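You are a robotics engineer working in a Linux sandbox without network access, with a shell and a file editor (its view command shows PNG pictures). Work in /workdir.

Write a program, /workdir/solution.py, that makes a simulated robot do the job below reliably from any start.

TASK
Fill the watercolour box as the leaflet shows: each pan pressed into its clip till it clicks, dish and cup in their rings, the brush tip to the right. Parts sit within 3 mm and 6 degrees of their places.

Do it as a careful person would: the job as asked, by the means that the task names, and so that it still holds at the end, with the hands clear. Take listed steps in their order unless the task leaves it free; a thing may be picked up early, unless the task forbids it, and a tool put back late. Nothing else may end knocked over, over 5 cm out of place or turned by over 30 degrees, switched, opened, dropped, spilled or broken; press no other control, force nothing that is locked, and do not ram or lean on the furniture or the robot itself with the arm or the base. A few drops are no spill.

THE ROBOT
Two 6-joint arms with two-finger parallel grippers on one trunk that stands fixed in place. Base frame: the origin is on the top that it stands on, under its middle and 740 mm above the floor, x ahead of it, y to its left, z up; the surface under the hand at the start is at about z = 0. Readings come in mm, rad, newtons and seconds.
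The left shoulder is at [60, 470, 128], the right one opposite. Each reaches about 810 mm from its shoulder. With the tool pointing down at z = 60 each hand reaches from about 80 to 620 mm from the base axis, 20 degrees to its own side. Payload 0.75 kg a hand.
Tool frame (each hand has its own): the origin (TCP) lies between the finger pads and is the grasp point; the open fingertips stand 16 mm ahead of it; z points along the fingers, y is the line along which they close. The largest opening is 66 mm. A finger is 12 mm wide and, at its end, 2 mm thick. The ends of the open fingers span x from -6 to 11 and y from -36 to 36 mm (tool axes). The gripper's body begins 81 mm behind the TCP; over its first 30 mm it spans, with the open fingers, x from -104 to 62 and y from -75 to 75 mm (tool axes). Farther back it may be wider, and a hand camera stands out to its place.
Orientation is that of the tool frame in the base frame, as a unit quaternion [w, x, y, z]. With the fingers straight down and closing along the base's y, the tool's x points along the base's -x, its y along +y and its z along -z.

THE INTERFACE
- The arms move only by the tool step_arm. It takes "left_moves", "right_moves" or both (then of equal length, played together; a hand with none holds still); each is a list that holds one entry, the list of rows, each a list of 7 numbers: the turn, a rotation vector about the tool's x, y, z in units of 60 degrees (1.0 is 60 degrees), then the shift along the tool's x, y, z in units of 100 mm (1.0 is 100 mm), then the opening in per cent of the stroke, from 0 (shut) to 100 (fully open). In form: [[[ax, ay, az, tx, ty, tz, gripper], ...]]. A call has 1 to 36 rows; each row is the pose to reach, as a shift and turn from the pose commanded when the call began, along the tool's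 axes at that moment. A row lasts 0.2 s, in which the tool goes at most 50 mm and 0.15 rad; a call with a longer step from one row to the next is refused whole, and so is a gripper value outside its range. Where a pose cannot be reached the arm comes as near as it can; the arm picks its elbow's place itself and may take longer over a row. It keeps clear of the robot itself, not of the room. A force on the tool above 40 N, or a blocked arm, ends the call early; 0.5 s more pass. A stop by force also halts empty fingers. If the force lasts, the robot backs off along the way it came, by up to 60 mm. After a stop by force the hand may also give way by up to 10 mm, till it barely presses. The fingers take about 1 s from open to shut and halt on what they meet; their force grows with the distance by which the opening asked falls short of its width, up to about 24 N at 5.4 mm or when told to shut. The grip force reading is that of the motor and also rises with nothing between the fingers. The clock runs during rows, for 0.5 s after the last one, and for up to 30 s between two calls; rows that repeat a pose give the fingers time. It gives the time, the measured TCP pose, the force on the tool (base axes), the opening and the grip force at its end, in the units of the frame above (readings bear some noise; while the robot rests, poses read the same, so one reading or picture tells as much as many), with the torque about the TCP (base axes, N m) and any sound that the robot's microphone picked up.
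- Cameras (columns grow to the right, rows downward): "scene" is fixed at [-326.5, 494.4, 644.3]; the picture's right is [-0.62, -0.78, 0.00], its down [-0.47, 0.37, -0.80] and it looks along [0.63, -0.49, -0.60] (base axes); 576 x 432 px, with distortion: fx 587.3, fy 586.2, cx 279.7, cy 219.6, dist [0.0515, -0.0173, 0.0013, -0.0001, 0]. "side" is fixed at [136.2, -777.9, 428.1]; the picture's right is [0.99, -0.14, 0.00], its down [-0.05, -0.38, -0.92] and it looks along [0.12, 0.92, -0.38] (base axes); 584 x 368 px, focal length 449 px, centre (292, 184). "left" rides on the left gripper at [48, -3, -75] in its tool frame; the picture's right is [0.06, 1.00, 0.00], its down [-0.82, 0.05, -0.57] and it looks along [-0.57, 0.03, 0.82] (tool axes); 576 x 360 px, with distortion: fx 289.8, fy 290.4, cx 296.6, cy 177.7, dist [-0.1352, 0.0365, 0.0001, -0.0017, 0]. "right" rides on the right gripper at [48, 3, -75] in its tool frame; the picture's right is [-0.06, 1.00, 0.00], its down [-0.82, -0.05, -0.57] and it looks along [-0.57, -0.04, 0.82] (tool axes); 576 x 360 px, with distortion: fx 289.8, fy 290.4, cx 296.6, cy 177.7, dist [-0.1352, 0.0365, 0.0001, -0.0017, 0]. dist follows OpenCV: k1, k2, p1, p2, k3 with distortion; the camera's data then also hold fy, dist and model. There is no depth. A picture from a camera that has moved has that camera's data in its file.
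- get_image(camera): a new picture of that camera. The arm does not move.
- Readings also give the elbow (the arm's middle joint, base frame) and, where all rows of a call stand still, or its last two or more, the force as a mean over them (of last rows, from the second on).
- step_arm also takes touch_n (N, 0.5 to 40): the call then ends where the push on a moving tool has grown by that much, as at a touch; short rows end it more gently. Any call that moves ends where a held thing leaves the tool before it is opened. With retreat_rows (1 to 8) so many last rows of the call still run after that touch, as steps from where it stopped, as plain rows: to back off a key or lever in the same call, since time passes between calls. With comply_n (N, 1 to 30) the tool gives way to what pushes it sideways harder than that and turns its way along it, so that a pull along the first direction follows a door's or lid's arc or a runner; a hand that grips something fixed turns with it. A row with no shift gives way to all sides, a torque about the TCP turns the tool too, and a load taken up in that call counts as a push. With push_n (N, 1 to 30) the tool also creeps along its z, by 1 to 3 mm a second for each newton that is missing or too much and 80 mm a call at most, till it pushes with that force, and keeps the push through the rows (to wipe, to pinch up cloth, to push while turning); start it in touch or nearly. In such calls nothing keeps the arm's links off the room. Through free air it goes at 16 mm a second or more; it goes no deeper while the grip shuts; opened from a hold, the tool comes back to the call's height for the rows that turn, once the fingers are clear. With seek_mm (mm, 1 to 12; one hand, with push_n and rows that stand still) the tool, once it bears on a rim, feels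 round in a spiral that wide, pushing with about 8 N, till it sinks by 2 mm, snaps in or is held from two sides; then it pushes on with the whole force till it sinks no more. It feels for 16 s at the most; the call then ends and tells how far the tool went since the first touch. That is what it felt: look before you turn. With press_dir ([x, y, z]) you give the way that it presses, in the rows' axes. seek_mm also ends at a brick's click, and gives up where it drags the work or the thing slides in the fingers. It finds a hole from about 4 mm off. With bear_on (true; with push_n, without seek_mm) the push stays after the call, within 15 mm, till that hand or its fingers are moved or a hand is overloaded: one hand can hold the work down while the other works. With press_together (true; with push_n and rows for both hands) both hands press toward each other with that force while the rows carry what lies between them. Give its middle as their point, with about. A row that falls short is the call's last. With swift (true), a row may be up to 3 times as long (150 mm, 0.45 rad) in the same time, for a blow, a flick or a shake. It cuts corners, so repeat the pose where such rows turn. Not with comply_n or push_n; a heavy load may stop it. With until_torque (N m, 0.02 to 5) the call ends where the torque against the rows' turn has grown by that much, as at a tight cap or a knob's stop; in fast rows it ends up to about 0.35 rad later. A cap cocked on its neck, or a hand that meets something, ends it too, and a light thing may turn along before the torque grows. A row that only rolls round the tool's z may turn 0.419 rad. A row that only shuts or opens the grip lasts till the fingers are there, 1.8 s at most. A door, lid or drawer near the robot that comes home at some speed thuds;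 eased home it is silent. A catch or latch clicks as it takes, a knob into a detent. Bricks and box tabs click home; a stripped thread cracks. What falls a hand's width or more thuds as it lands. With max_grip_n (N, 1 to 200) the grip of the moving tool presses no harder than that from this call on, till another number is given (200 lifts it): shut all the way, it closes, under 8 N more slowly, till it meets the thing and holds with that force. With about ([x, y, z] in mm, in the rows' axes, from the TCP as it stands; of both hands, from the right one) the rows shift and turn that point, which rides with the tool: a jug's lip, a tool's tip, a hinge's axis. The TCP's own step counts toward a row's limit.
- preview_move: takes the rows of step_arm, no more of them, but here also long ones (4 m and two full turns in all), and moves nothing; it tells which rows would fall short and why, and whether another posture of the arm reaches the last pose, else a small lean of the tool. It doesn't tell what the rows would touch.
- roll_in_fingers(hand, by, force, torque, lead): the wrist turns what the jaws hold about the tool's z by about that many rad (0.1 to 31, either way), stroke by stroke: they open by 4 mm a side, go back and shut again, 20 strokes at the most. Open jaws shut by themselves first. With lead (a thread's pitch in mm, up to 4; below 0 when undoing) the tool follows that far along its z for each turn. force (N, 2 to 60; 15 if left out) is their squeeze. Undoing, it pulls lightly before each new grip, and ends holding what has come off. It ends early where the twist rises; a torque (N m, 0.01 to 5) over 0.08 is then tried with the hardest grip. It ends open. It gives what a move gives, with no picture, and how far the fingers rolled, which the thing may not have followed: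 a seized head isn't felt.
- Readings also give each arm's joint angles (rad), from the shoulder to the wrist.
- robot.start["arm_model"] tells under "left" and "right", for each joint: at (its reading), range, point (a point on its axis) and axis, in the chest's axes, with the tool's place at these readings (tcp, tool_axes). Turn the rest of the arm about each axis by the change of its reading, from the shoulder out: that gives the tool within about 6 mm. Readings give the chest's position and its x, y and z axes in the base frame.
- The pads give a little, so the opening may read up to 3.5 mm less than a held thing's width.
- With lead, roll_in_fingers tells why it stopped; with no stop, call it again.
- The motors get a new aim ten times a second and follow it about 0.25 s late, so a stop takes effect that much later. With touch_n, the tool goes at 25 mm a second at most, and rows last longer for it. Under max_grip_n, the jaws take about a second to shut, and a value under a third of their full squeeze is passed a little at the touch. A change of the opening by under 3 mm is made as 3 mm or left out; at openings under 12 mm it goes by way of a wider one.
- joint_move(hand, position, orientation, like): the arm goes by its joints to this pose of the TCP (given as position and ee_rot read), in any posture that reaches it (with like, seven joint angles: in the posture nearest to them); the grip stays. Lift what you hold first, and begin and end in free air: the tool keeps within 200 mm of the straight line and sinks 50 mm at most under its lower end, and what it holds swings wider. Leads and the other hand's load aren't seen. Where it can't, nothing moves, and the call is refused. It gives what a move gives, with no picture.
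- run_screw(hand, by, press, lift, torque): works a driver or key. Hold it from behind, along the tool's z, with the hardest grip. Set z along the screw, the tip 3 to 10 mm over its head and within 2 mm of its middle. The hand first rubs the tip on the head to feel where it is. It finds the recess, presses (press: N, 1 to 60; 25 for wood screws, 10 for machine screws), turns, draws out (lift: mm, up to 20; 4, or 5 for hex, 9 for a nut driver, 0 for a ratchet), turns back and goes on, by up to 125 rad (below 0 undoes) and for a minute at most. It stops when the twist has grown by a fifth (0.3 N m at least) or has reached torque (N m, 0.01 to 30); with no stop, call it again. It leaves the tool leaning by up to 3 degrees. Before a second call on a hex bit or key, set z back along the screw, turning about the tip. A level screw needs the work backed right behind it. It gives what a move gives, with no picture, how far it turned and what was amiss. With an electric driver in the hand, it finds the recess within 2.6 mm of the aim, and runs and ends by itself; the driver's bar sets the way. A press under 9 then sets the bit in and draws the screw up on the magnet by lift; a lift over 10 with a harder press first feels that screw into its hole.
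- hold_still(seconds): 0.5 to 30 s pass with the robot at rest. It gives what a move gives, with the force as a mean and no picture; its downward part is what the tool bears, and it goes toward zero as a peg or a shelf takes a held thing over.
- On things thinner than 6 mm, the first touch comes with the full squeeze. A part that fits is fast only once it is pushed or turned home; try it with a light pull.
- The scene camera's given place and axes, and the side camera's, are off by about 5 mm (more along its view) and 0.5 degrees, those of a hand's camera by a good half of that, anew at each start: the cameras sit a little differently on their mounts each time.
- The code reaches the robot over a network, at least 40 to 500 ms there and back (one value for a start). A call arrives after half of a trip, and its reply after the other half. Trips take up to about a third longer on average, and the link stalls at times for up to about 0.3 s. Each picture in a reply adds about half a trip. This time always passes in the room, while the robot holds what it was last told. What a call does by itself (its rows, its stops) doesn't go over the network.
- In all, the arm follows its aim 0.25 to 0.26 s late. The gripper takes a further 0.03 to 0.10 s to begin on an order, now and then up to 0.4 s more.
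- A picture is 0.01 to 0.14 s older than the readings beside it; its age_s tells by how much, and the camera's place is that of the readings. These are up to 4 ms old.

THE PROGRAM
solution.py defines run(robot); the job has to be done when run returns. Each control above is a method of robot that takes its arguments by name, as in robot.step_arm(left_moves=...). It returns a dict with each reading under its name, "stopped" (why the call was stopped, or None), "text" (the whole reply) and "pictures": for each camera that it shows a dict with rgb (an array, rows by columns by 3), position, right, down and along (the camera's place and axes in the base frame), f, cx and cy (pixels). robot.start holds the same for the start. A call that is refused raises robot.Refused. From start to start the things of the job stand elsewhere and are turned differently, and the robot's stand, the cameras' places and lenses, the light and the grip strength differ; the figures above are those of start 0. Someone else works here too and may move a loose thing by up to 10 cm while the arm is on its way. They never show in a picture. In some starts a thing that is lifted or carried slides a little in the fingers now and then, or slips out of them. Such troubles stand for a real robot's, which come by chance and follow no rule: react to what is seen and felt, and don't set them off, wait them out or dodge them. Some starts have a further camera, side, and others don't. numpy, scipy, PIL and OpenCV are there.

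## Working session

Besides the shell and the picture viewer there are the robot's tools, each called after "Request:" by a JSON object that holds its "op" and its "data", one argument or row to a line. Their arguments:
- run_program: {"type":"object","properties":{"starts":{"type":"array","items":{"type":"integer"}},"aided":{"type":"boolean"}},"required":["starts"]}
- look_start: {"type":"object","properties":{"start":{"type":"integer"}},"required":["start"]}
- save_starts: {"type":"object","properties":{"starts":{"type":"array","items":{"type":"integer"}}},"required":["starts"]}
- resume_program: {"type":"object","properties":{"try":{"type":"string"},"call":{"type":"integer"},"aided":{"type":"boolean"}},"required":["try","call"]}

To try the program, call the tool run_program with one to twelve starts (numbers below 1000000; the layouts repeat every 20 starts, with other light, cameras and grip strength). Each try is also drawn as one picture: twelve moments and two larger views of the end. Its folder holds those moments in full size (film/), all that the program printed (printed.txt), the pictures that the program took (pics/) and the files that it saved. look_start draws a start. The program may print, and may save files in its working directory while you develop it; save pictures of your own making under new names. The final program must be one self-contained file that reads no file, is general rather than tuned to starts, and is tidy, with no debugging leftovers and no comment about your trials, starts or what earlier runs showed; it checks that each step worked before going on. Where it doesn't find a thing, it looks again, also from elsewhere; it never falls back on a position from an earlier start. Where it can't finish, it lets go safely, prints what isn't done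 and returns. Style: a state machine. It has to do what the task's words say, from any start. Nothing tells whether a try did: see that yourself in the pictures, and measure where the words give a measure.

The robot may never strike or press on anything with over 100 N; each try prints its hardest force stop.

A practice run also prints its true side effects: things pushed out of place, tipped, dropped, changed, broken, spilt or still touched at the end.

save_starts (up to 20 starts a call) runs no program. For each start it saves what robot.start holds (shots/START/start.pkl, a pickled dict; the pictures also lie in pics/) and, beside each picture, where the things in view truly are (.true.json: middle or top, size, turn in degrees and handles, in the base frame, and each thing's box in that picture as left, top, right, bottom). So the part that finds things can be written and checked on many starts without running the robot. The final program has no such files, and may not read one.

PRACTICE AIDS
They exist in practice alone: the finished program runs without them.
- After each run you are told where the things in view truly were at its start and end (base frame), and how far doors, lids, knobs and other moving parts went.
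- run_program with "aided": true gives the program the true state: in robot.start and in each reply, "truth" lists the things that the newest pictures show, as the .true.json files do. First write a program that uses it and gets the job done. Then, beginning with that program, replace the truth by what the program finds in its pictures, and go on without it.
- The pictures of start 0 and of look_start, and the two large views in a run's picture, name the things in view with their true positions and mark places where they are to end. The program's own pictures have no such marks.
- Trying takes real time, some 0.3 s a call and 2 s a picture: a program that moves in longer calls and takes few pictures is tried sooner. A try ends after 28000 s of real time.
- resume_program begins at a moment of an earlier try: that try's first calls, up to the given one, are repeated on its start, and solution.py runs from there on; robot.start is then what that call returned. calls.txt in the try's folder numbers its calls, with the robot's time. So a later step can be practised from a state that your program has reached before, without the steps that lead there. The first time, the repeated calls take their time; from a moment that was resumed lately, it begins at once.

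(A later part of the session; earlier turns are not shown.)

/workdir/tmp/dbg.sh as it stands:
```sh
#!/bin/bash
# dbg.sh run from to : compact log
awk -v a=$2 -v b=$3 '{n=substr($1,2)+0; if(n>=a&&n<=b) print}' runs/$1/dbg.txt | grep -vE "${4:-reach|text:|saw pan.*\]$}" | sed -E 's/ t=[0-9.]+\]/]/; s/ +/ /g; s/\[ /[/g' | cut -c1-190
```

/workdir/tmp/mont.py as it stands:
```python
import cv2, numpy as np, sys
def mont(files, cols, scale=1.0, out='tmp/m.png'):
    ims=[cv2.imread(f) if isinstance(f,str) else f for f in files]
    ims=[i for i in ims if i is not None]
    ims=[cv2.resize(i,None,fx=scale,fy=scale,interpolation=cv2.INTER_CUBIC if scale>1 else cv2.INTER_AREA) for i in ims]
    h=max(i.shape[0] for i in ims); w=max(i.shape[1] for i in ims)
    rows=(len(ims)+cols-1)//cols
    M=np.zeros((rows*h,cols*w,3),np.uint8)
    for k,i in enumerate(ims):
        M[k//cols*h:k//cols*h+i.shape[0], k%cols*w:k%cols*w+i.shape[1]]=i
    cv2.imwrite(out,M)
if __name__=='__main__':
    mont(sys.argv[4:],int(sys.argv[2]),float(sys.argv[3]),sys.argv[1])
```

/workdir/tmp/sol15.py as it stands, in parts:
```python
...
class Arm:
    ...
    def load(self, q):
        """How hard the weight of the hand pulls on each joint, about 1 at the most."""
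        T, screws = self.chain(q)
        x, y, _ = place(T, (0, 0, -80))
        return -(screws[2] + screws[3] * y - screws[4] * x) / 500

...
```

```bash
cd /workdir && tmp/dbg.sh 015_start8 106 186 "xxxx" | grep -v "saw pan.*\]$" | cut -c1-170; tmp/dbg.sh 015_start8 586 666 "reach" | cut -c1-170
```

```text
[106] box [-0.02 0.07 0.1 0.1 0.04 -0.03] 0.87 231
[106] home orange [0.03 0.4 0.27 0.76 -0.21 -0.24] 1.0 172
[106] == choose orange
[106] == plan_grip red
[106] plan left [423.9 81.15 17.75 0. 0. 55.8 ] pick [-0.14 0.1 -0.98] hold [-0.29 0. 1.64 -122.06 122.06 -10.68] 45.0 [44. 30. 22.1 0. 0. 0. ] True
[106] == approach red
[109] hover [-0.08 0.08 0.14 -0. -0. 0.01]
[109] == grip red
[110] reach [0.7 0.23 2.08]
[111] reach [0.36 0.62 2.48]
[112] reach [1.41 -0.11 6.4 ]
[113] reach [-0.6 -0.65 5.39]
[114] reach [0.93 -1.07 4.68]
[115] reach [0.69 -0.87 4.68]
[116] reach [0.46 -0.77 4.68]
[117] grip 28.8 [1.02 -0.7 -0.1 ]
[118] == carry red
[121] held [0.2 0.06 -4.6 0.29 0.96 -0.33] 0.99 127
[121] box [0.08 -0.13 0.08 0.03 0.02 0.05] 0.84 196
[121] == insert red
[122] reach [0.68 -0.99 3.37]
[123] reach [-0.05 -0.35 0.58]
[124] held [0.25 0.03 -4.68 0.35 0.99 -0.29] 1.0 127
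[124] box [-0.14 -0.22 -0.06 -0.03 0.01 -0.04] 0.88 161
[124] off [0.98 -0.39 8.44]
[125] reach [0.33 -1.09 2.91]
[126] reach [-0.2 -0.19 0.2 ]
[128] down [-1.04 0.45 1.37] [0.22 -0.52 9.75]
[128] == press red
[129] press 14 [345.37 -6.88 20.28] [2.75 -4.1 20.88]
[130] press 18 [345.37 -6.78 20.18] [3.29 -4.86 25.27]
[131] press 22 [345.38 -6.68 20.08] [3.39 -4.71 29.83]
[132] press 26 [345.37 -6.58 20.08] [0.38 -0.98 32.26]
[132] == release red
[134] text: left hand out of reach, approached as far as the arm can: row 1 (row 1: the arm can't take that pose from this posture; short by 0.0 mm and 0.07 rad)
[134] == check red
[138] box [0.16 0.15 0.02 0.03 -0. -0.06] 0.89 203
[138] home red [-0.29 0.25 1.12 -0.2 0.05 0.21] 1.0 192
[138] == press_on_top red
[140] reach [0.43 -1.24 2.14]
[142] press 14 [345.96 -8.63 23.1 ] [1.55 -1.6 18.36]
[142] == check red
[145] box [-0.03 -1.33 -0.27 0.08 -0.01 -0.23] 0.89 224
[145] home red [0.48 -3.13 2.48 -4.65 -1.47 0.55] 0.57 109
[145] == choose red
[145] == examine red
[148] == choose red
[148] == plan_grip red
[148] plan left [346.83 -13.13 24.66 -17.64 -0.2 1.27] pick [-0. 0.04 -1. ] hold [-0.86 0. 2.36 -116.41 116.41 -20.53] 45.0 [44. 30. 22.1 0. 0. 0. ] True
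[148] == approach red
[150] tri [346.85 -13.49 24.21 -17.26 -0.07 1.2 ]
[150] hover [-0.4 0.02 0.43 0.11 0.38 0.09]
[150] == grip red
[151] reach [-0.12 -0.03 2.81]
[152] reach [-1.02 0.05 2.49]
[153] reach [0.01 -1.67 3.76]
[154] reach [-0.29 0. 1.99]
[155] reach [0.31 -0.81 6.27]
[156] reach [0.35 -0.39 2.7 ]
[157] reach [0.36 -3.17 6.23]
[157] TROUBLE the left arm fell short
[157] == recover red
[160] == look_around red
[160] == choose red
[160] == plan_grip red
[160] plan left [346.85 -13.49 24.21 -17.26 -0.07 1.2 ] pick [0.01 -0.61 -0.8 ] hold [-0.86 0. 2.36 -116.41 116.41 -20.53] 45.0 [44. 30. 22.1 0. 0. 0. ] True
[160] == approach red
[163] tri [346.88 -13.28 24.51 -18.17 -0.23 1.26]
[163] hover [-0.02 -0.03 -0.38 0.16 0.91 0.01]
[163] == grip red
[164] reach [-0. -0.01 1.21]
[165] reach [0.12 -0.87 1.55]
[166] reach [-1.54 -0.76 1.93]
[167] reach [1.19 -0.23 2.03]
[168] reach [-0.58 -1.17 2.34]
[169] reach [0.51 -0.98 2.26]
[170] reach [0.54 -0.75 1.83]
[171] grip 28.8 [-0.12 0.16 -0.07]
[172] == carry red
[174] held [0.24 0.03 -1.24 0.16 -0.31 -0.42] 0.95 129
[174] box [0.65 0. 0.06 -0.02 -0.17 -0.05] 0.9 257
[174] == insert red
[175] reach [-0.13 0.35 -0.01]
[176] held [0.2 0.02 -1.2 0.14 -0.46 -0.42] 1.0 136
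[176] box [-0.44 -0.46 -0.24 0.08 0.09 -0.07] 0.81 207
[176] off [1.03 -0.88 8.79]
[177] reach [0.14 -0.41 -0.42]
[179] down [-0.26 0.94 0.7 ] [0.15 -0.16 10.24]
[179] == press red
[180] text: heard: snap
[180] press 14 [346.57 -7.97 23.03] [-0.61 0.94 18.25]
[180] == release red
[182] text: left hand out of reach, approached as far as the arm can: row 1 (row 1: the arm can't take that pose from this posture; short by 0.0 mm and 0.052 rad)
[182] == check red
[186] box [-0.01 0.44 -0.06 0.05 0.04 0.14] 0.86 262
[186] home red [0.05 0.35 0.37 0.89 -0.2 0.26] 0.99 170
[186] == choose red
[186] == plan_grip pink
[186] plan left [164.55 30.52 5.74 0. -0. 149.16] pick [-0.07 0.04 -1. ] hold [0. 0. 1. 179.84 -0. -7.85] 34.0 [220.16 111.34 18.5 -0. 0. 15. ] False
[186] == approach pink
[186] tight route 6.91
[589] box [0.28 -0.73 0.13 0.03 0.01 0.06] 0.88 181
[589] home green [-0.1 0.32 0.28 0.79 0.47 0.01] 1.0 172
[589] == choose green
[589] == examine brown
[592] saw pan [169.04 151. 11.57 4. -25.2 20.74] 1.0 [147.78 80.85 39.31]
[592] == choose brown
[592] == plan_grip brown
[592] plan left [169.04 151. 11.57 4. -25.2 20.74] pick [0.5 -0.18 -0.85] hold [-0.86 0. 2.36 -116.41 116.41 -20.53] 45.0 [-12. 4. 22.1 0. 0. 0. ] True
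[592] == approach brown
[595] saw pan [168.46 151.32 11.49 4.15 -25.17 20.54] 1.0 [138.38 68.55 25.5 ]
[595] tri [168.95 151.14 11.76 4.2 -25.1 20.62]
[595] hover [-0.08 -0.05 -0.22 -0.11 -0.18 0.13]
[595] == grip brown
[598] grip 28.9 [-1.28 0.05 2.99]
[599] == carry brown
[603] text: stopped in row 14 (left hand): the held thing left the tool; the commanded pose is now the measured one
[603] TROUBLE the left arm was stopped: stopped in row 14 (left hand): the held thing left the tool; the commanded pose is now the measured one
[603] == recover brown
[606] == look_around brown
[608] saw pan [304.54 172.74 17.92 0. 0. 105.65] 0.98 [51. 76.11 181.8 ]
[608] == choose brown
[608] == examine brown
[610] saw pan [290.17 53.86 25.85 0.88 180.01 0. ] 0.78 None
[610] == choose brown
[610] == plan_grip brown
[610] == choose brown
[610] == plan_grip brown
[610] == choose brown
[610] == examine brown
[613] saw pan [311.66 111.35 17.39 -0. 0. 0.11] 1.0 [45.15 38.14 32.79]
[613] saw pan [294.97 25.86 36.24 128.17 -1.59 0.83] 0.72 None
[613] == choose brown
[613] == plan_grip brown
[613] plan left [294.97 25.86 36.24 128.17 -1.59 0.83] pick [0.02 -0.12 -0.99] hold [0. -0. 1. -35.18 -35.18 84.93] 45.0 [240.56 111.27 22. 75.74 -58.11 -58.11] False
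[613] == approach brown
[616] == choose brown
[616] == examine brown
[618] saw pan [304.82 173.03 17.72 0. -0. 105.78] 0.99 [41.27 66.07 171.21]
[618] == choose brown
[618] == examine brown
[622] == choose brown
[622] == plan_grip brown
[622] plan left [309.98 50.7 28.55 48.43 45.72 84.84] pick [-0.42 0.03 -0.91] hold [0. -0. 1. -107.29 107.29 -33.83] 45.0 [241.71 132.6 18.5 -0. 0. 105.01] False
[622] == approach brown
[626] saw pan [311.7 111.61 18.01 0. 0. 0.38] 1.0 [32.56 26.93 23.59]
[626] saw pan [304.24 173.14 17.61 0. 0. 105.59] 1.0 [36.62 59.35 156.69]
[626] == choose brown
[626] == plan_grip brown
[626] plan left [254.69 311.79 19.84 -0.28 165.4 -70.48] pick [0. 0.15 -0.99] hold [-0. 0. 1. -42.89 42.89 -82.4 ] 45.0 [262.16 258.69 22. 61.53 80.19 80.19] False
[626] == approach brown
[630] == choose brown
[630] == survey brown
[638] saw pan [303.39 172.18 17.87 0. -0. 104.49] 1.0 [50.1 73.56 173.09]
[638] saw pan [303.91 172.5 17.73 0. 0. 105.47] 0.98 [57.61 80.42 188.28]
[638] saw pan [304.23 173.35 17.92 0. 0. 105.66] 0.99 [64.17 86.08 195.8 ]
[640] saw pan [266.35 -19.14 26.29 -29.99 -39.06 99.13] 0.97 [120.2 60.24 23.14]
[640] == choose brown
[640] == examine brown
[642] saw pan [265.83 -18.87 26.61 -30.11 -39.54 99.29] 0.98 [136.61 75.28 39.3 ]
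[642] saw dish [178.35 56.83 22.78 -6.52 82.01 -6.86] 0.85 None
[642] == choose brown
[642] == plan_grip brown
[642] plan left [265.83 -18.87 26.61 -30.11 -39.54 99.29] pick [0.38 0.1 -0.92] hold [-0.86 0. 2.36 -116.41 116.41 -20.53] 45.0 [-12. 4. 22.1 0. 0. 0. ] True
[642] == approach brown
[644] saw pan [265.95 -18.57 26.36 -30.79 -40.21 99.04] 0.98 [128.32 70.04 35. ]
[644] tri [266. -18.8 26.46 -30.71 -40.26 99.07]
[644] hover [-0.07 0.02 0.23 0.03 -0.82 -0.01]
[644] == grip brown
[652] grip 28.8 [0.52 -2.11 -0.08]
[653] == carry brown
[655] held [-0.42 0.08 -2.54 0.16 2.43 0.45] 0.99 131
[655] box [-0.18 0.03 0.07 0.03 -0.03 -0.08] 0.88 249
[655] == insert brown
[657] held [-0.33 0.07 -2.81 -0.13 2.08 0.19] 1.0 132
[657] box [-0.1 0.09 -0.14 -0.06 0.05 0. ] 0.89 218
[657] off [0.78 0.43 6.71]
[659] down [-0.07 0.01 0.72] [-1.14 1.57 9.58]
[659] == press brown
[660] text: heard: snap
[660] press 14 [291.47 -36.99 21.69] [-0.71 0.47 19.34]
[660] == release brown
[662] == check brown
[666] box [0.06 -0. -0.06 0.05 -0.04 0.07] 0.91 283
[666] home brown [-0.05 0.29 0.36 0.8 0.08 -0.07] 1.0 172
[666] == choose brown
[666] == survey black
```

```bash
cd /workdir && cat tmp/show.py tmp/show2.py tmp/lib.py tmp/rp.py tmp/t3.py
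```

```text
import sys,pickle,cv2,numpy as np
sys.path.insert(0,'tmp'); from mont import mont
run=sys.argv[1]; st,log=pickle.load(open(f'runs/{run}/log.pkl','rb')); ims=[]
for a in sys.argv[3:]:
    n,kw,r=log[int(a)-1]; assert n=='get_image',(a,n)
    im=np.ascontiguousarray(r['pictures'][kw['camera']]['rgb'][:,:,::-1]); cv2.putText(im,a,(5,20),0,0.7,(0,255,255),2); ims.append(im)
while len(ims)%3 and len(ims)>3: ims.append(ims[0]*0)
cv2.imwrite(sys.argv[2],np.vstack([np.hstack(ims[i:i+3]) for i in range(0,len(ims),3)]))
import sys,pickle,cv2,numpy as np
sys.path.insert(0,'tmp'); from mont import mont
# show2 out cols scale x0,y0,x1,y1 run:call...
x0,y0,x1,y1=map(int,sys.argv[4].split(',')); ims=[]; L={}
for a in sys.argv[5:]:
    if ':' in a: run,a=a.split(':')
    if run not in L: L[run]=pickle.load(open(f'runs/{run}/log.pkl','rb'))[1]
    n,kw,r=L[run][int(a)-1]; assert n=='get_image',(a,n)
    im=np.ascontiguousarray(r['pictures'][kw['camera']]['rgb'][y0:y1,x0:x1,::-1]); im=cv2.resize(im,None,fx=float(sys.argv[3]),fy=float(sys.argv[3]),interpolation=cv2.INTER_CUBIC); cv2.putText(im,run[-7:]+':'+a,(5,20),0,0.6,(0,255,255),2); ims.append(im)
mont(ims,int(sys.argv[2]),1.0,sys.argv[1])
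import sys,pickle,time,json; sys.path[:0]=['dev','tmp','src']
exec(compile(''.join(open(f'src/{f}.py').read() for f in("a_core","b_models","d_things","c_arm","e_plan","f_job")),'all','exec'))
from mont import mont
np.set_printoptions(suppress=True,linewidth=200,precision=2)
def note(*a): pass
def tw(T): return (untwist(T)*[1,1,1,57.3,57.3,57.3]).round(2)
class Rb: pass
def load(run,ncal=8):
    """calibrates on the first pictures of each arm, returns all views"""
    st,log=pickle.load(open(f'runs/{run}/log.pkl','rb')); r=Rb(); r.start=st
    arms={s:Arm(r,s) for s in('left','right')}; C=Calibration(list(arms.values())); seen={'left':0,'right':0}; first=True; V=[]; truth=[]
    for ps in(0,1):
      for i,(n,kw,rep) in enumerate(log):
        if isinstance(rep,tuple) or n=='preview_move': continue
        for t in rep.get('truth') or []:
            if not any(t['centre']==o['centre'] for o in truth): truth.append(t)
        if n!='get_image':
            for a in arms.values(): a.take(rep)
        elif kw['camera'] in arms:
            a=arms[kw['camera']]; r.get_image=lambda camera:rep
            if ps==0:
                if seen[a.side]>=ncal: continue
                v=a.look(); seen[a.side]+=1; f=C.search(a,v)[1] if first else C.track(a,v); first=False
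                if C.sure(f): C.update(a,f)
            else:
                v=a.look(); v.i=i+1; v.side=a.side; v.tip=a.tip; v.raw=a.picture['rgb']; v.width=a.width; V.append(v)
    return C,arms,V,truth
def draw(v,items,crop=None,s=1):
    x0,y0,x1,y1=crop or (0,0,576,360); im=cv2.resize(np.ascontiguousarray(v.raw[y0:y1,x0:x1,::-1]),None,fx=s,fy=s,interpolation=cv2.INTER_CUBIC)
    for model,T in items:
        for u in v.project(place(T,model(place(inv(T),v.eye)).points)):
            x,y=np.rint((u-[x0,y0]+.5)*s-.5).astype(int)
            if 0<=x<im.shape[1]-1 and 0<=y<im.shape[0]-1: im[y:y+1+(s>2),x:x+1+(s>2)]=(255,0,255)
    return im
def cached(run):
    d=pickle.load(open(f'tmp/cache_{run}.pkl','rb')); r=Rb(); r.start=d['start']
    arms={s:Arm(r,s) for s in('left','right')}; C=Calibration(list(arms.values())); C.box=d['box']; V={}
    for s,a in arms.items(): a.errors=d['errors'][s]; a.mount=d['mount'][s]
    for x in d['V']:
        v=View(dict(rgb=x['raw'],f=x['focal'][0],fy=x['focal'][1],cx=x['centre'][0],cy=x['centre'][1],dist=x['dist']),x['T'])
        v.mask=np.unpackbits(x['mask']).reshape(v.mask.shape); v.i,v.side,v.tip,v.raw,v.width=x['i'],x['side'],x['tip'],x['raw'],x['width']; v.truth=d['truths'].get(v.i); V[v.i]=v
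    return C,arms,V,d['truth']
RUNS='012_start0 013_start14 013_start4 013_start6 014_start13 014_start15 014_start17 014_start18 014_start4 014_start5 014_start6 014_start8'.split()
# replay a run offline up to a call; leaves job in J
import sys,pickle,time; sys.path[:0]=['.','dev','tmp']
import importlib, numpy as np
def replay(run,upto,mod='solution'):
    S=importlib.import_module(mod); from fake import Replay
    R=Replay(run); R.log=R.log[:upto]; S._STATE['replay']=True; S.CAP=10**6
    J=S.Job(S._Logged(R))
    try: J.run()
    except Replay.End as e: print('stopped:',e)
    return S,J
import pickle,sys,re,numpy as np
for run,name in [a.split(':') for a in sys.argv[1:]]:
    L=open(f'runs/{run}/dbg.txt').read().split('\n'); k=[i for i,l in enumerate(L) if l.endswith('== press '+name)][0]
    st,log=pickle.load(open(f'runs/{run}/log.pkl','rb')); print('#',run,name)
    s=max(i for i in range(k) if 'held' in L[i]); e=min([i for i in range(k,len(L)) if '== choose' in L[i] or 'TROUBLE' in L[i]])
    for l in L[s:e]:
        if re.search('reach|text: (?!heard)|==',l): continue
        print(re.sub(r' +',' ',re.sub(r' t=[\d.]+','',l))[:120],end='')
        if ' home ' in l or ' held ' in l:
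            n,kw,r=log[int(l[1:].split()[0])-1]; b=[t for t in r['truth'] if 'paint box' in t['name']][0]
            print('  T',[(np.subtract(t['centre'],b['centre']).tolist(),t['yaw']-b['yaw'],t['tilt']) for t in r['truth'] if t['name']=='paint pan' and t['centre'][2]>22],end='')
        print()
```

```bash
cd /workdir && export OMP_NUM_THREADS=1 OPENBLAS_NUM_THREADS=1 && cat > tmp/u1.py <<'E'
import pickle,sys,numpy as np
np.set_printoptions(suppress=True,linewidth=200,precision=2)
run,a,b=sys.argv[1],int(sys.argv[2]),int(sys.argv[3]); side=sys.argv[4] if len(sys.argv)>4 else 'left'
st,log=pickle.load(open(f'runs/{run}/log.pkl','rb'))
for i in range(a,b+1):
    n,kw,r=log[i-1]
    if n=='get_image':
        print(i,n,[(t['name'][:9],t['centre'],t.get('yaw'),t.get('tilt')) for t in r['truth'] if t['centre'][2]>20 and (t.get('tilt') or 0)>1]); continue
    rows=kw.get(side+'_moves',[[]])[0]
    print(i,n,len(rows),np.array(rows[-1]) if rows else '',r[side+'_position'],r[side+'_gripper_width'],r[side+'_force'],r.get('heard'))
E
python3 tmp/u1.py 015_start8 132 146; python3 tmp/show2.py tmp/a.png 2 1.4 100,60,480,360 015_start8:124 138 145 148
```

```text
132 step_arm 4 [-0.01 -0.01 -0.   -0.04  0.01  0.07  0.  ] [339.7, -2.6, 35.9] 28.8 [0.0, -0.7, 34.2] None
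133 step_arm 4 [ 0.04  0.07  0.01  0.16 -0.05 -0.34  0.  ] [339.5, -2.6, 36.1] 28.7 [-0.8, 0.2, 13.8] None
134 step_arm 1 [ 0.    0.    0.    0.    0.    0.   57.58] [337.1, -4.4, 37.5] 37.8 [0.8, -1.2, -0.1] None
135 step_arm 3 [ 0.02  0.03 -0.    0.12 -0.02 -0.38 57.58] [335.4, 2.3, 42.1] 37.9 [3.3, -3.8, -2.4] None
136 joint_move 0  [335.7, 2.8, 41.3] 37.9 [-1.5, 4.3, 0.0] None
137 step_arm 1 [ 0.    0.    0.    0.    0.    0.   68.18] [335.6, 2.8, 41.2] 44.9 [1.3, -0.5, 1.0] None
138 get_image [('pocket br', [225.0, -296.0, 23.0], -90.0, 7)]
139 step_arm 1 [ 0.    0.    0.    0.    0.    0.   21.21] [338.3, 4.1, 41.5] 28.8 [-0.4, -0.2, 0.6] None
140 step_arm 3 [ 0.   -0.   -0.    0.14 -0.04 -0.08 21.21] [340.3, -6.5, 49.6] 28.8 [-4.0, 7.4, 0.5] None
141 step_arm 5 [-0.01 -0.    0.01 -0.07 -0.    0.12 21.21] [340.0, -7.5, 44.1] 28.8 [-1.1, 2.6, 6.0] None
142 step_arm 4 [-0.03 -0.06 -0.01 -0.17  0.06  0.25 21.21] [340.2, -4.6, 38.9] 28.8 [0.9, -0.9, 19.2] None
143 step_arm 3 [ 0.04  0.07 -0.    0.19 -0.06 -0.53 21.21] [339.8, -4.3, 49.6] 28.8 [-0.7, 0.2, -2.5] None
144 step_arm 1 [ 0.    0.    0.    0.    0.    0.   68.18] [340.4, -5.0, 51.1] 44.8 [-0.4, 0.8, -1.8] None
145 get_image [('pocket br', [225.0, -297.0, 23.0], -90.0, 7), ('paint pan', [339.0, -17.0, 24.0], 91.0, 18)]
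146 step_arm 20 [  0.07   0.03   2.12  -0.16  -0.04  -0.28 100.  ] [343.6, 12.0, 79.1] 65.8 [5.0, -7.9, -0.2] None
```

```bash
cd /workdir && cat > tmp/u2.py <<'E'
import re,glob,numpy as np,collections
np.set_printoptions(suppress=True,linewidth=200,precision=2)
allseq=[]
for f in sorted(glob.glob('runs/015_*/dbg.txt')):
    state=None; seq=[]; seqs=[]
    for l in open(f):
        if '==' in l:
            if seq and state=='grip': seqs.append(seq)
            seq=[]; state=l.split('== ')[1].split()[0]
        elif ' reach [' in l:
            seq.append([float(x) for x in l.split('reach [')[1].split(']')[0].split()])
    z=np.array([m[2] for s in seqs for m in s]); last=np.array([s[-1][2] for s in seqs])
    print(f[5:18],len(seqs),'moves/grip %.1f'%np.mean([len(s) for s in seqs]),'z mean %.2f sd %.2f'%(z.mean(),z.std()),'last',np.sort(last)[[0,1,-2,-1]])
    allseq+=seqs
for s in allseq:
    if len(s)>=6: print(np.array(s)[:,2], np.hypot(*np.array(s)[:,:2].T))
E
python3 tmp/u2.py
```

```text
015_start1/db 13 moves/grip 2.8 z mean 1.13 sd 1.23 last [-0.89 -0.63  0.8   2.35]
015_start10/d 14 moves/grip 2.4 z mean 0.55 sd 1.07 last [-1.11 -0.42  1.04  1.19]
015_start13/d 18 moves/grip 2.2 z mean 0.57 sd 1.12 last [-0.63 -0.46  1.01  1.13]
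015_start15/d 14 moves/grip 2.9 z mean 0.91 sd 1.28 last [-0.69 -0.46  0.93  0.94]
015_start17/d 14 moves/grip 2.6 z mean 1.09 sd 1.41 last [-0.72 -0.35  1.13  1.9 ]
015_start18/d 15 moves/grip 2.6 z mean 0.63 sd 1.54 last [-0.96 -0.56  0.95  1.07]
015_start2/db 13 moves/grip 2.8 z mean 0.97 sd 1.23 last [-0.78 -0.72  1.05  1.12]
015_start3/db 13 moves/grip 3.2 z mean 0.75 sd 1.55 last [-0.88 -0.87  0.71  0.76]
015_start5/db 13 moves/grip 2.5 z mean 0.86 sd 1.11 last [-1.11 -0.35  1.05  1.05]
015_start7/db 14 moves/grip 2.4 z mean 0.89 sd 1.32 last [-0.84 -0.57  1.1   1.19]
015_start8/db 34 moves/grip 2.7 z mean 1.23 sd 1.68 last [-0.71 -0.69  4.68  6.23]
015_start9/db 14 moves/grip 2.5 z mean 0.97 sd 1.37 last [-0.77 -0.69  0.95  1.04]
[1.49 3.3  1.63 1.61 2.42 3.61 2.35] [1.51 1.88 0.81 0.14 0.52 1.33 0.91]
[5.3  3.42 2.62 1.81 1.9  0.32] [3.53 1.91 2.11 0.42 0.44 0.57]
[0.54 2.18 3.1  3.   2.71 3.34 1.9 ] [1.38 1.15 1.29 0.88 0.8  1.51 0.81]
[2.08 2.48 6.4  5.39 4.68 4.68 4.68] [0.74 0.72 1.41 0.88 1.42 1.11 0.9 ]
[2.81 2.49 3.76 1.99 6.27 2.7  6.23] [0.12 1.02 1.67 0.29 0.87 0.52 3.19]
[1.21 1.55 1.93 2.03 2.34 2.26 1.83] [0.01 0.88 1.72 1.21 1.31 1.1  0.92]
[2.   2.12 3.2  3.09 3.01 2.8  2.69] [1.23 0.85 1.84 1.21 0.92 1.45 1.07]
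```

```bash
cd /workdir && export OMP_NUM_THREADS=1 OPENBLAS_NUM_THREADS=1 && python3 tmp/u1.py 015_start8 598 610 | cut -c1-250; python3 tmp/show.py 015_start8 tmp/a.png 608 610 640 613 622 626; tmp/dbg.sh 015_start8 142 148 "reach" | cut -c1-170
```

```text
598 step_arm 1 [0. 0. 0. 0. 0. 0. 0.] [157.4, 161.6, 24.3] 28.9 [-0.4, 0.2, 2.9] None
599 step_arm 2 [-0.01  0.02 -0.    0.13  0.02 -0.23  0.  ] [150.3, 158.7, 37.9] 28.9 [0.6, 0.9, -2.9] None
600 step_arm 20 [-0.01 -0.14 -1.29  0.58 -0.28 -0.09  0.  ] [177.0, 113.9, 79.5] 28.8 [-0.6, 4.3, -0.2] None
601 step_arm 20 [ 0.1  -0.11 -1.41  0.3   0.5   0.17  0.  ] [211.5, 65.5, 81.5] 28.7 [-1.8, 5.3, 0.3] None
602 step_arm 20 [ 0.15  0.03 -1.4  -0.41  0.36  0.13  0.  ] [247.9, 21.9, 81.8] 28.7 [-2.2, 4.7, -1.0] None
603 step_arm 20 [ 0.05  0.19 -1.52 -0.41 -0.39  0.13  0.  ] [270.5, -5.9, 81.3] 0.0 [1.5, -3.3, 0.4] None
604 step_arm 1 [ 0.    0.    0.    0.    0.    0.   12.12] [270.6, -5.7, 81.2] 8.0 [1.6, -1.0, 0.5] None
605 step_arm 3 [ 0.    0.    0.    0.07 -0.08 -0.38 12.12] [269.5, -4.1, 109.7] 8.0 [-0.2, 0.7, -2.7] None
606 joint_move 0  [269.8, -4.7, 110.2] 8.0 [0.7, -0.9, 1.0] None
607 step_arm 10 [ -0.31   0.1    0.78   0.07  -0.04  -0.18 100.  ] [267.4, -7.5, 128.5] 66.0 [-4.6, 7.8, -1.4] None
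608 get_image [('pocket br', [225.0, -297.0, 23.0], -90.0, 9), ('paint pan', [258.0, -21.0, 26.0], 14.0, 43)]
609 step_arm 17 [  0.05  -0.34   1.5   -0.24   0.92   0.26 100.  ] [287.5, 81.8, 94.4] 66.0 [2.1, -4.7, -0.4] None
610 get_image [('pocket br', [225.0, -297.0, 23.0], -90.0, 9), ('paint pan', [258.0, -21.0, 26.0], 14.0, 43)]
[142] press 14 [345.96 -8.63 23.1 ] [1.55 -1.6 18.36]
[142] == check red
[145] box [-0.03 -1.33 -0.27 0.08 -0.01 -0.23] 0.89 224
[145] home red [0.48 -3.13 2.48 -4.65 -1.47 0.55] 0.57 109
[145] saw pan [347.09 -13.63 24.67 -18.33 -0.15 1.04] 1.0 [164.36 22.9 16.45]
[145] saw pan [312.12 112.12 17.62 -0. -0. 0.34] 0.99 [46.39 39.01 34.02]
[145] == choose red
[145] == examine red
[148] saw pan [346.83 -13.13 24.66 -17.64 -0.2 1.27] 0.97 [200.28 39.88 32.2 ]
[148] == choose red
[148] == plan_grip red
[148] plan left [346.83 -13.13 24.66 -17.64 -0.2 1.27] pick [-0. 0.04 -1. ] hold [-0.86 0. 2.36 -116.41 116.41 -20.53] 45.0 [44. 30. 22.1 0. 0. 0. ] True
[148] == approach red
```

View /workdir/tmp/a.png

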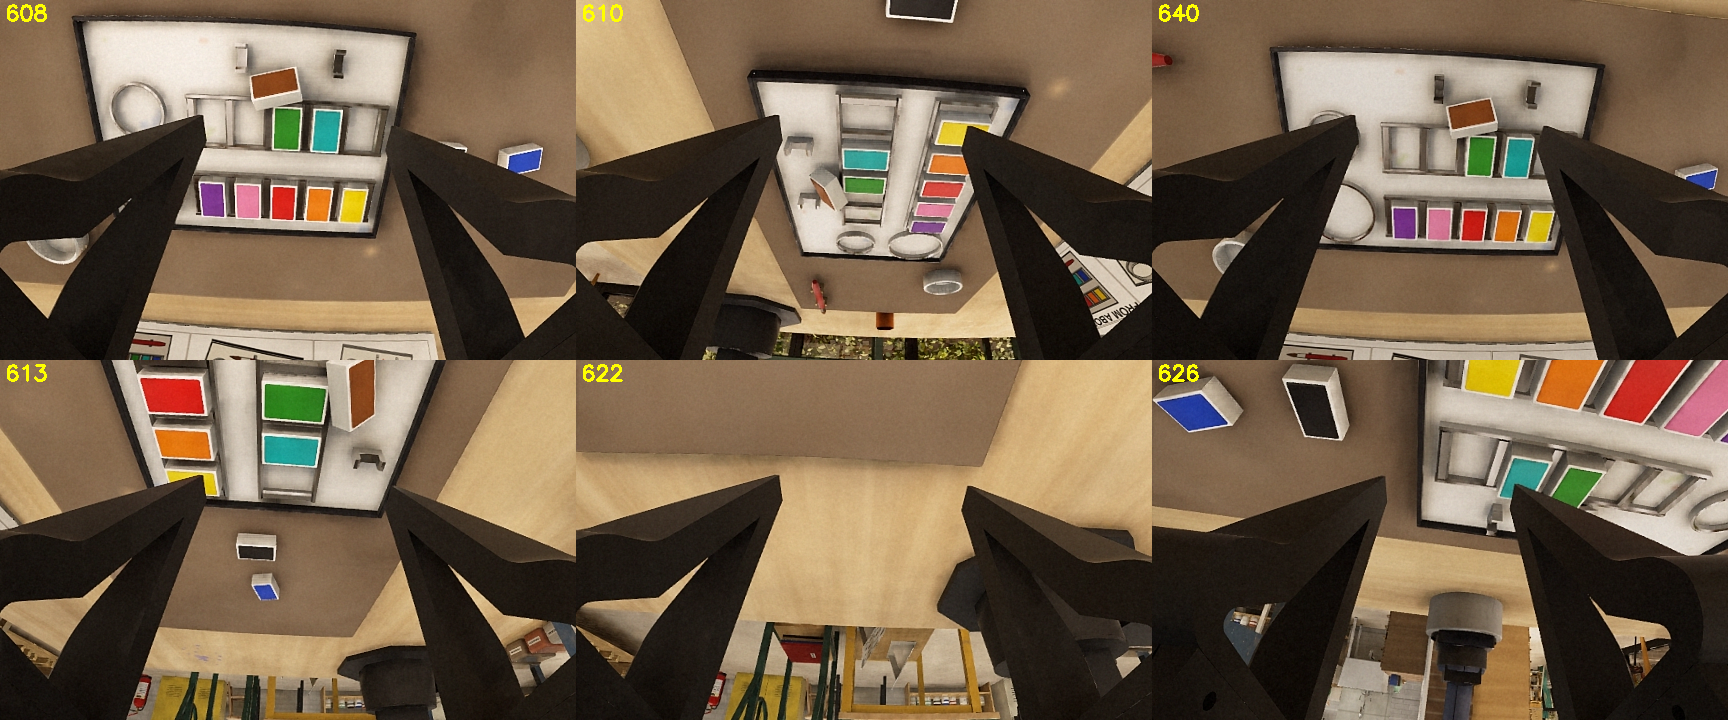

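```bash
cd /workdir && grep -n "== press\|== insert dish" runs/015_start15/dbg.txt | tail -2; n=$(grep "== plan_grip dish" runs/015_start15/dbg.txt | head -1 | sed 's/^\[\([0-9]*\).*/\1/'); tmp/dbg.sh 015_start15 $n $((n+50)) "reach" | cut -c1-170; cat runs/015_start15/printed.txt
```

```text
349:[266 t=450.9] == press black
377:[288 t=485.1] == insert dish
[276] saw dish [441.13 -187.33 20.07 0. -0. 177.15] 0.94 None
[276] == choose dish
[276] == plan_grip dish
[276] plan right [441.13 -187.33 20.07 0. -0. 177.15] pick [-0.02 -0.34 -0.94] hold [-0.69 0. 1.89 -116.41 116.41 -20.53] 64.0 [42.1 -72.6 24.1 0. 0. 0. ] True
[276] == approach dish
[278] saw dish [441.62 -187.35 20.8 0. 0. 177. ] 0.98 None
[278] tri [441.18 -187.6 20.48 -0. -0. 176.92]
[278] hover [0.39 -0.07 -0.3 -0.08 0. 0.21]
[278] == grip dish
[285] grip 47.0 [-0.05 0.09 -0.54]
[286] == carry dish
[288] held [0.98 -0.11 0.71 -0.1 3.86 -0.04] 0.61 86
[288] box [0.26 0.67 0.39 -0.09 0.25 -0.1 ] 0.84 282
[288] == insert dish
[290] held [0.76 -0.08 0.04 -0.05 0.25 -0.02] 0.85 119
[290] box [-0.21 -0.51 -0.07 -0.03 -0.14 0. ] 0.79 217
[290] off [-0.44 0.29 6.41]
[292] down [0.12 0.13 0.17] [-0.1 1.34 12.36]
[292] == release dish
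[294] == check dish
[297] box [0.12 0.53 -0.09 0.09 0.17 0.02] 0.87 314
[297] home dish [-0.16 -0.67 0.5 -6.54 0.32 0. ] 0.78 125
[297] == choose dish
[297] == survey dish
[305] saw cup [435.93 -332.12 29.01 -0. -0. 157.37] 0.98 None
[305] saw brush [227.17 -300.01 19.88 0. 0. 90.43] 0.88 None
[305] saw brush [225.59 -299.56 22.78 0. -0. 90.06] 0.95 None
[305] saw cup [434.87 -332.61 28.96 0. 0. 147.39] 0.89 None
[305] saw cup [434.54 -329.76 28.97 -0. -0. 171.72] 0.73 None
[319] saw brush [226.76 -299.24 16.91 0. -0. 90.27] 0.83 None
[321] saw brush [225.33 -297.88 23.11 -0. 0. 90.11] 0.96 None
[321] saw cup [435.2 -331.02 28.93 -0. 0. 178.91] 0.92 None
[323] saw cup [434.56 -331.61 28.92 0. -0. 167.11] 1.0 None
[325] saw cup [433.6 -331.6 28.91 0. 0. 26.34] 0.86 None
dish: it is not seated yet
Not done: dish
```

```bash
cd /workdir && tmp/dbg.sh 015_start13 112 202 "reach|== (choose|look_around|set_down|grip|plan_grip|approach)" | cut -c1-190; for s in 17 3; do n=$(grep "== survey cup" runs/015_start$s/dbg.txt | head -1 | sed 's/^\[\([0-9]*\).*/\1/'); echo "#$s"; grep "saw cup" runs/015_start$s/dbg.txt | cut -c1-120 | head -8;  tmp/dbg.sh 015_start$s $((n-8)) $((n+14)) "reach" | cut -c1-170; done
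```

```text
[114] box [0.22 -1.4 0.11 -0.06 -0.02 -0.32] 0.83 256
[114] home red [0.01 0.31 0.21 0.45 0.73 0.83] 0.99 170
[114] == examine pink
[117] saw pan [190.07 151.92 17.48 0. 0. 97.65] 0.98 [130.53 67.21 31.12]
[117] saw pan [153.08 48.61 10.21 68.78 70.06 70.06] 0.65 None
[117] plan left [153.08 48.61 10.21 68.78 70.06 70.06] pick [-0.5 -0.01 -0.87] hold [0. -0. 1. -90.74 -90.74 52.39] 45.0 [215.16 210.28 20.75 12.79 -9.81 -74.55] False
[120] saw pan [152.24 48.18 10.31 68.75 70.11 70.11] 0.97 None
[120] tri [152.24 48.18 10.31 68.75 70.11 70.11]
[120] hover [0.79 -0.42 0.33 0.03 -0. -0.06]
[123] grip 28.9 [0.85 -1.32 2.71]
[133] saw pan [190.35 152.13 18.12 0. 0. 97.42] 1.0 [142.59 85.02 59.13]
[133] saw pan [293.75 204.05 17.78 0. 0. 46.57] 1.0 [54.42 153.36 48.21]
[133] saw pan [377.47 261.47 17.87 0. 0. 175.67] 1.0 [120.17 53.52 162.79]
[133] saw pan [376.47 157.25 17.94 0. -0. 178.17] 0.99 [47.81 76.18 209.08]
[133] saw pan [216.65 208.65 18.08 109.66 142.76 0. ] 1.0 None
[133] saw pan [173.23 291.6 13.12 -49.87 -41.56 36.34] 0.93 None
[133] == examine pink
[136] saw pan [276.13 107. 18.24 -0. -0. 149.45] 0.98 [61.93 57.31 60.27]
[136] saw pan [190.57 152.54 18.06 -0. -0. 97.63] 0.96 [141.75 90.01 70.17]
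[136] saw pan [216.63 209.07 18.43 109.75 142.69 -0. ] 1.0 None
[136] plan left [216.63 209.07 18.43 109.75 142.69 -0. ] pick [0.68 0.18 -0.71] hold [0. -0. 1. -35.18 -35.18 84.93] 45.0 [236.44 231. 22. 75.74 -58.11 -58.11] False
[138] saw pan [274.88 106.8 17.75 0. 0. 149.26] 0.98 [52.31 48.22 51.05]
[138] saw pan [215.62 209.09 18.6 109.96 142.53 0. ] 1.0 None
[138] saw pan [292.27 204.5 18.06 -0. -0. 46.4 ] 1.0 [52.19 145.71 45.88]
[138] tri [216. 208.96 17.56 109.89 142.58 -0. ]
[138] hover [-1.07 -0.05 0.16 -0.08 0. 0.08]
[141] grip 28.9 [-0.24 -0.7 2.35]
[150] saw pan [293.7 204.14 17.72 0. 0. 46.6 ] 1.0 [56.66 150.56 51.01]
[150] saw pan [377.21 261.47 17.81 0. 0. 175.67] 1.0 [111.89 46.54 154.18]
[150] saw pan [376.48 157.44 17.79 0. -0. 178.28] 1.0 [44.11 72.72 204.08]
[150] saw pan [190.08 152.26 18. -0. -0. 97.44] 0.97 [139.35 86.44 65.17]
[150] saw pan [240.16 230.28 21.81 61.46 80.28 80.28] 0.87 None
[150] == examine pink
[153] saw pan [294.13 204.88 18.07 -0. 0. 46.58] 1.0 [60.63 143.32 55.82]
[153] saw pan [276.3 107.01 17.91 0. -0. 149.93] 1.0 [52.95 49.23 51.47]
[153] saw pan [190.87 152.81 18.02 -0. -0. 97.95] 0.84 [132.01 81.31 60.68]
[153] saw pan [239.95 230.25 22.4 61.26 80.52 80.52] 0.76 None
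[153] plan left [239.95 230.25 22.4 61.26 80.52 80.52] pick [-0.68 -0.19 -0.71] hold [0. 0. 1. 100.85 100.85 41.77] 45.0 [237.67 231.33 20.06 -8.53 6.54 -74.8 ] False
[155] saw pan [241.74 230.73 23.23 60.91 80.97 80.97] 0.74 None
[155] tri [240.84 230.43 23.43 60.98 80.87 80.87]
[155] hover [-0.09 0.06 -1.36 -0.35 0. -0.35]
[158] grip 28.9 [1.51 -0.47 2.35]
[167] saw pan [293.75 204.05 17.93 -0. 0. 46.61] 0.99 [57.03 150.58 51.85]
[167] saw pan [377.35 261.42 17.92 0. 0. 175.94] 1.0 [111.7 46.5 154.29]
[167] saw pan [376.74 157.18 17.78 0. 0. -1.59] 1.0 [45.57 74.2 208.28]
[167] saw pan [190.2 152.01 17.86 -0. -0. 97.3 ] 0.97 [139.77 86.31 64.53]
[167] saw pan [240.51 228.87 18.04 109.57 142.82 0. ] 1.0 None
[167] == examine pink
[170] saw pan [293.93 204.64 17.91 0. 0. 46.55] 1.0 [68.48 163.57 63.53]
[170] saw pan [276.15 106.95 17.95 0. -0. 149.63] 0.99 [61.22 56.65 59.18]
[170] saw pan [240.48 229.28 18.32 109.26 143.07 -0. ] 0.99 None
[170] saw pan [190.72 152.61 17.92 -0. -0. 97.87] 0.86 [152.41 94.02 69.41]
[170] plan left [240.48 229.28 18.32 109.26 143.07 -0. ] pick [0.68 0.19 -0.71] hold [0. -0. 1. -35.18 -35.18 84.93] 45.0 [236.44 231. 22. 75.74 -58.11 -58.11] False
[172] saw pan [292.58 204.56 18.09 -0. -0. 46.37] 1.0 [52.85 144.51 45.77]
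[172] saw pan [239.45 229.33 18.61 109.51 142.87 0. ] 1.0 None
[172] tri [239.88 229.18 17.49 109.44 142.93 -0. ]
[172] hover [-1.01 -0.07 0.15 -0.1 0. 0.1 ]
[176] grip 28.9 [0.7 -0.25 -1.54]
[185] saw pan [293.78 204.04 17.77 0. 0. 46.56] 0.99 [58.81 155.43 52.46]
[185] saw pan [377.38 261.38 17.77 0. 0. 175.76] 1.0 [115.28 48.01 157.9 ]
[185] saw pan [376.48 157.31 17.93 0. -0. 178.09] 0.99 [46.69 75.63 211.42]
[185] saw pan [190.3 152.1 17.92 -0. -0. 97.44] 0.96 [142.49 89.25 67. ]
[185] saw pan [240.05 230.07 21.79 -61.5 -80.22 80.22] 0.86 None
[185] == examine pink
[187] saw pan [293.23 204.02 17.89 0. 0. 46.61] 0.99 [49. 139. 42.11]
[187] saw pan [275.52 106.17 17.9 0. -0. 149.24] 1.0 [38.29 34.89 36.36]
[187] saw pan [238.1 229.5 22.47 -61.6 -80.1 80.1 ] 0.99 None
[187] plan left [238.1 229.5 22.47 -61.6 -80.1 80.1 ] pick [0.68 0.18 -0.71] hold [-0. 0. 1. -100.85 -100.85 41.77] 45.0 [236.44 231. 18.5 -0. -0. -75.01] False
[190] saw pan [292.35 204.35 17.91 -0. -0. 46.4 ] 1.0 [48.79 136.92 42.33]
[190] saw pan [237.75 229.76 22.24 -61.23 -80.56 80.56] 0.95 None
[190] tri [237.96 229.52 22.67 -61.29 -80.49 80.49]
[190] hover [0.05 -0.05 -0.23 0.39 0. -0.39]
[193] grip 28.9 [-0.64 -0.43 1.86]
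[202] saw pan [239.08 229.9 17.98 0. 0. 105.14] 0.98 [253.8 140.55 196.59]
[202] saw pan [293.78 204.16 17.71 -0. 0. 46.79] 0.97 [58.74 156.25 52.74]
[202] saw pan [377.4 261.49 17.74 0. 0. 175.66] 1.0 [118.01 49.23 161.66]
[202] saw pan [376.47 157.35 17.95 0. 0. -1.93] 0.99 [46.01 76.07 215.03]
[202] saw pan [190.04 152.22 18.01 -0. -0. 97.43] 0.99 [144.64 90.16 67.82]
[202] plan left [239.08 229.9 17.98 0. 0. 105.14] pick [-0.33 -0.09 -0.94] hold [-0.86 0. 2.36 -116.41 116.41 -20.53] 45.0 [44. 4. 22.1 0. 0. 0. ] True
#17
[28 t=45.3]    saw cup [ 270.61 -228.65   28.92   -0.     -0.    177.67] 0.88 None
[28 t=45.3]    saw cup [ 269.85 -228.1    28.93    0.     -0.    146.36] 0.89 None
[28 t=45.3]    saw cup [ 269.1  -228.11   28.96    0.     -0.    155.1 ] 0.89 None
[339 t=524.8]    saw cup [ 218.58 -273.56   28.92    0.     -0.    176.09] 0.97 None
[341 t=530.7]    saw cup [ 216.66 -272.17   28.89   -0.     -0.    176.09] 0.73 None
[324] down [0.35 -0.63 0.67] [-1.76 -3.32 7.61]
[324] == release dish
[326] == check dish
[329] box [-0.1 -0.87 -0.13 -0.01 0.04 0.03] 0.88 143
[329] home dish [0.27 -0.03 0.45 -0.64 0.72 -0. ] 0.94 151
[329] == choose dish
[329] == plan_grip cup
[329] plan right [269.1 -228.11 28.96 0. -0. 155.1 ] pick [-0.34 -0.03 -0.94] hold [-1.27 0. 3.49 -116.41 116.41 -20.53] 48.0 [-18. -72.6 33.1 0. 0. -90.01] True
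[329] == approach cup
[331] == choose cup
[331] == survey cup
[339] saw cup [218.58 -273.56 28.92 0. -0. 176.09] 0.97 None
[339] saw brush [173.53 -246.52 22.72 0. -0. 90.14] 0.92 None
[339] saw brush [173.4 -245.84 17.29 -0. 0. 90.75] 0.93 None
[339] == choose cup
[339] == plan_grip cup
[339] plan right [218.58 -273.56 28.92 0. -0. 176.09] pick [-0.34 0.02 -0.94] hold [-1.27 0. 3.49 -116.41 116.41 -20.53] 48.0 [-18. -72.6 33.1 0. 0. -90.01] True
[339] == approach cup
[341] saw cup [216.66 -272.17 28.89 -0. -0. 176.09] 0.73 None
[341] hover [1.88 1.25 0.72 0. -0. -0.01]
[341] == grip cup
[344] grip 31.4 [0.54 1.23 2.25]
[345] == carry cup
#3
[28 t=47.4]    saw cup [ 371.73 -470.99   16.99    0.     -0.     93.36] 0.73 None
[314 t=479.2]    saw cup [ 371.   -472.01   17.      0.     -0.     95.91] 0.71 None
[324 t=497.1]    saw cup [ 370.81 -472.01   16.93    0.     -0.     74.92] 0.73 None
[326 t=505.1]    saw cup [ 372.27 -469.08   17.32    0.      0.     74.83] 0.56 None
[299] down [0.06 -0.18 0.76] [2.24 1.62 11.53]
[299] == release dish
[301] == check dish
[304] box [0.08 -0.05 -0.24 0.02 0.02 0.02] 0.89 157
[304] home dish [0.39 -0.19 0.81 -0.78 0.64 -0. ] 1.0 160
[304] == choose dish
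[304] == plan_grip cup
[304] plan right [371.73 -470.99 16.99 0. -0. 93.36] pick [-0.34 -0.02 -0.94] hold [-1.27 0. 3.49 -116.41 116.41 -20.53] 48.0 [-18. -72.6 33.1 0. 0. -90.01] True
[304] == approach cup
[306] == choose cup
[306] == survey cup
[314] saw brush [231.34 -347.5 22.84 -0. 0. 90.03] 0.99 None
[314] saw brush [230.31 -348.05 23. -0. 0. 89.7 ] 0.97 None
[314] saw brush [229.71 -347.59 22.65 -0. 0. 89.45] 0.93 None
[314] saw cup [371. -472.01 17. 0. -0. 95.91] 0.71 None
[314] == choose cup
[314] == plan_grip cup
[314] plan right [371. -472.01 17. 0. -0. 95.91] pick [-0.34 -0.04 -0.94] hold [-1.27 0. 3.49 -116.41 116.41 -20.53] 48.0 [-18. -72.6 33.1 0. 0. -90.01] True
[314] == approach cup
[316] == choose cup
[316] == survey cup
```

```bash
cd /workdir && export OMP_NUM_THREADS=1 OPENBLAS_NUM_THREADS=1 && tmp/dbg.sh 015_start3 316 340 "reach|saw brush" | cut -c1-150; python3 tmp/show2.py tmp/a.png 4 1.2 110,0,470,240 015_start13:117 120 150 153 155 185 187 190 015_start3:306 316 326 015_start15:297
```

```text
[316] == choose cup
[316] == survey cup
[324] saw cup [370.81 -472.01 16.93 0. -0. 74.92] 0.73 None
[324] == choose cup
[324] == plan_grip cup
[324] plan right [370.81 -472.01 16.93 0. -0. 74.92] pick [-0.34 0. -0.94] hold [-1.27 0. 3.49 -116.41 116.41 -20.53] 48.0 [-18. -72.6 33.1 0. 0. -90.
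[324] == approach cup
[326] saw cup [372.27 -469.08 17.32 0. 0. 74.83] 0.56 None
[326] hover [-1.23 2.93 -0.87 -0.03 0. 0.09]
[326] == grip cup
[329] grip 31.9 [0.01 0.01 2.22]
[330] == carry cup
[332] held [1.07 -0.05 -0.79 -0.04 -0.88 -0.01] 0.91 59
[332] box [-0.16 -0.36 -0.06 -0.07 -0.36 0.01] 0.88 153
[332] == insert cup
[334] held [1.08 -0.05 -0.82 -0.08 -0.89 -0.03] 0.97 63
[334] box [0.11 0.4 -0.26 -0.01 0.06 0.05] 0.93 114
[334] off [0.05 0.18 9.04]
[336] down [0.1 -0.61 -0.11] [0.71 1.18 10.56]
[336] == release cup
[338] == check cup
```

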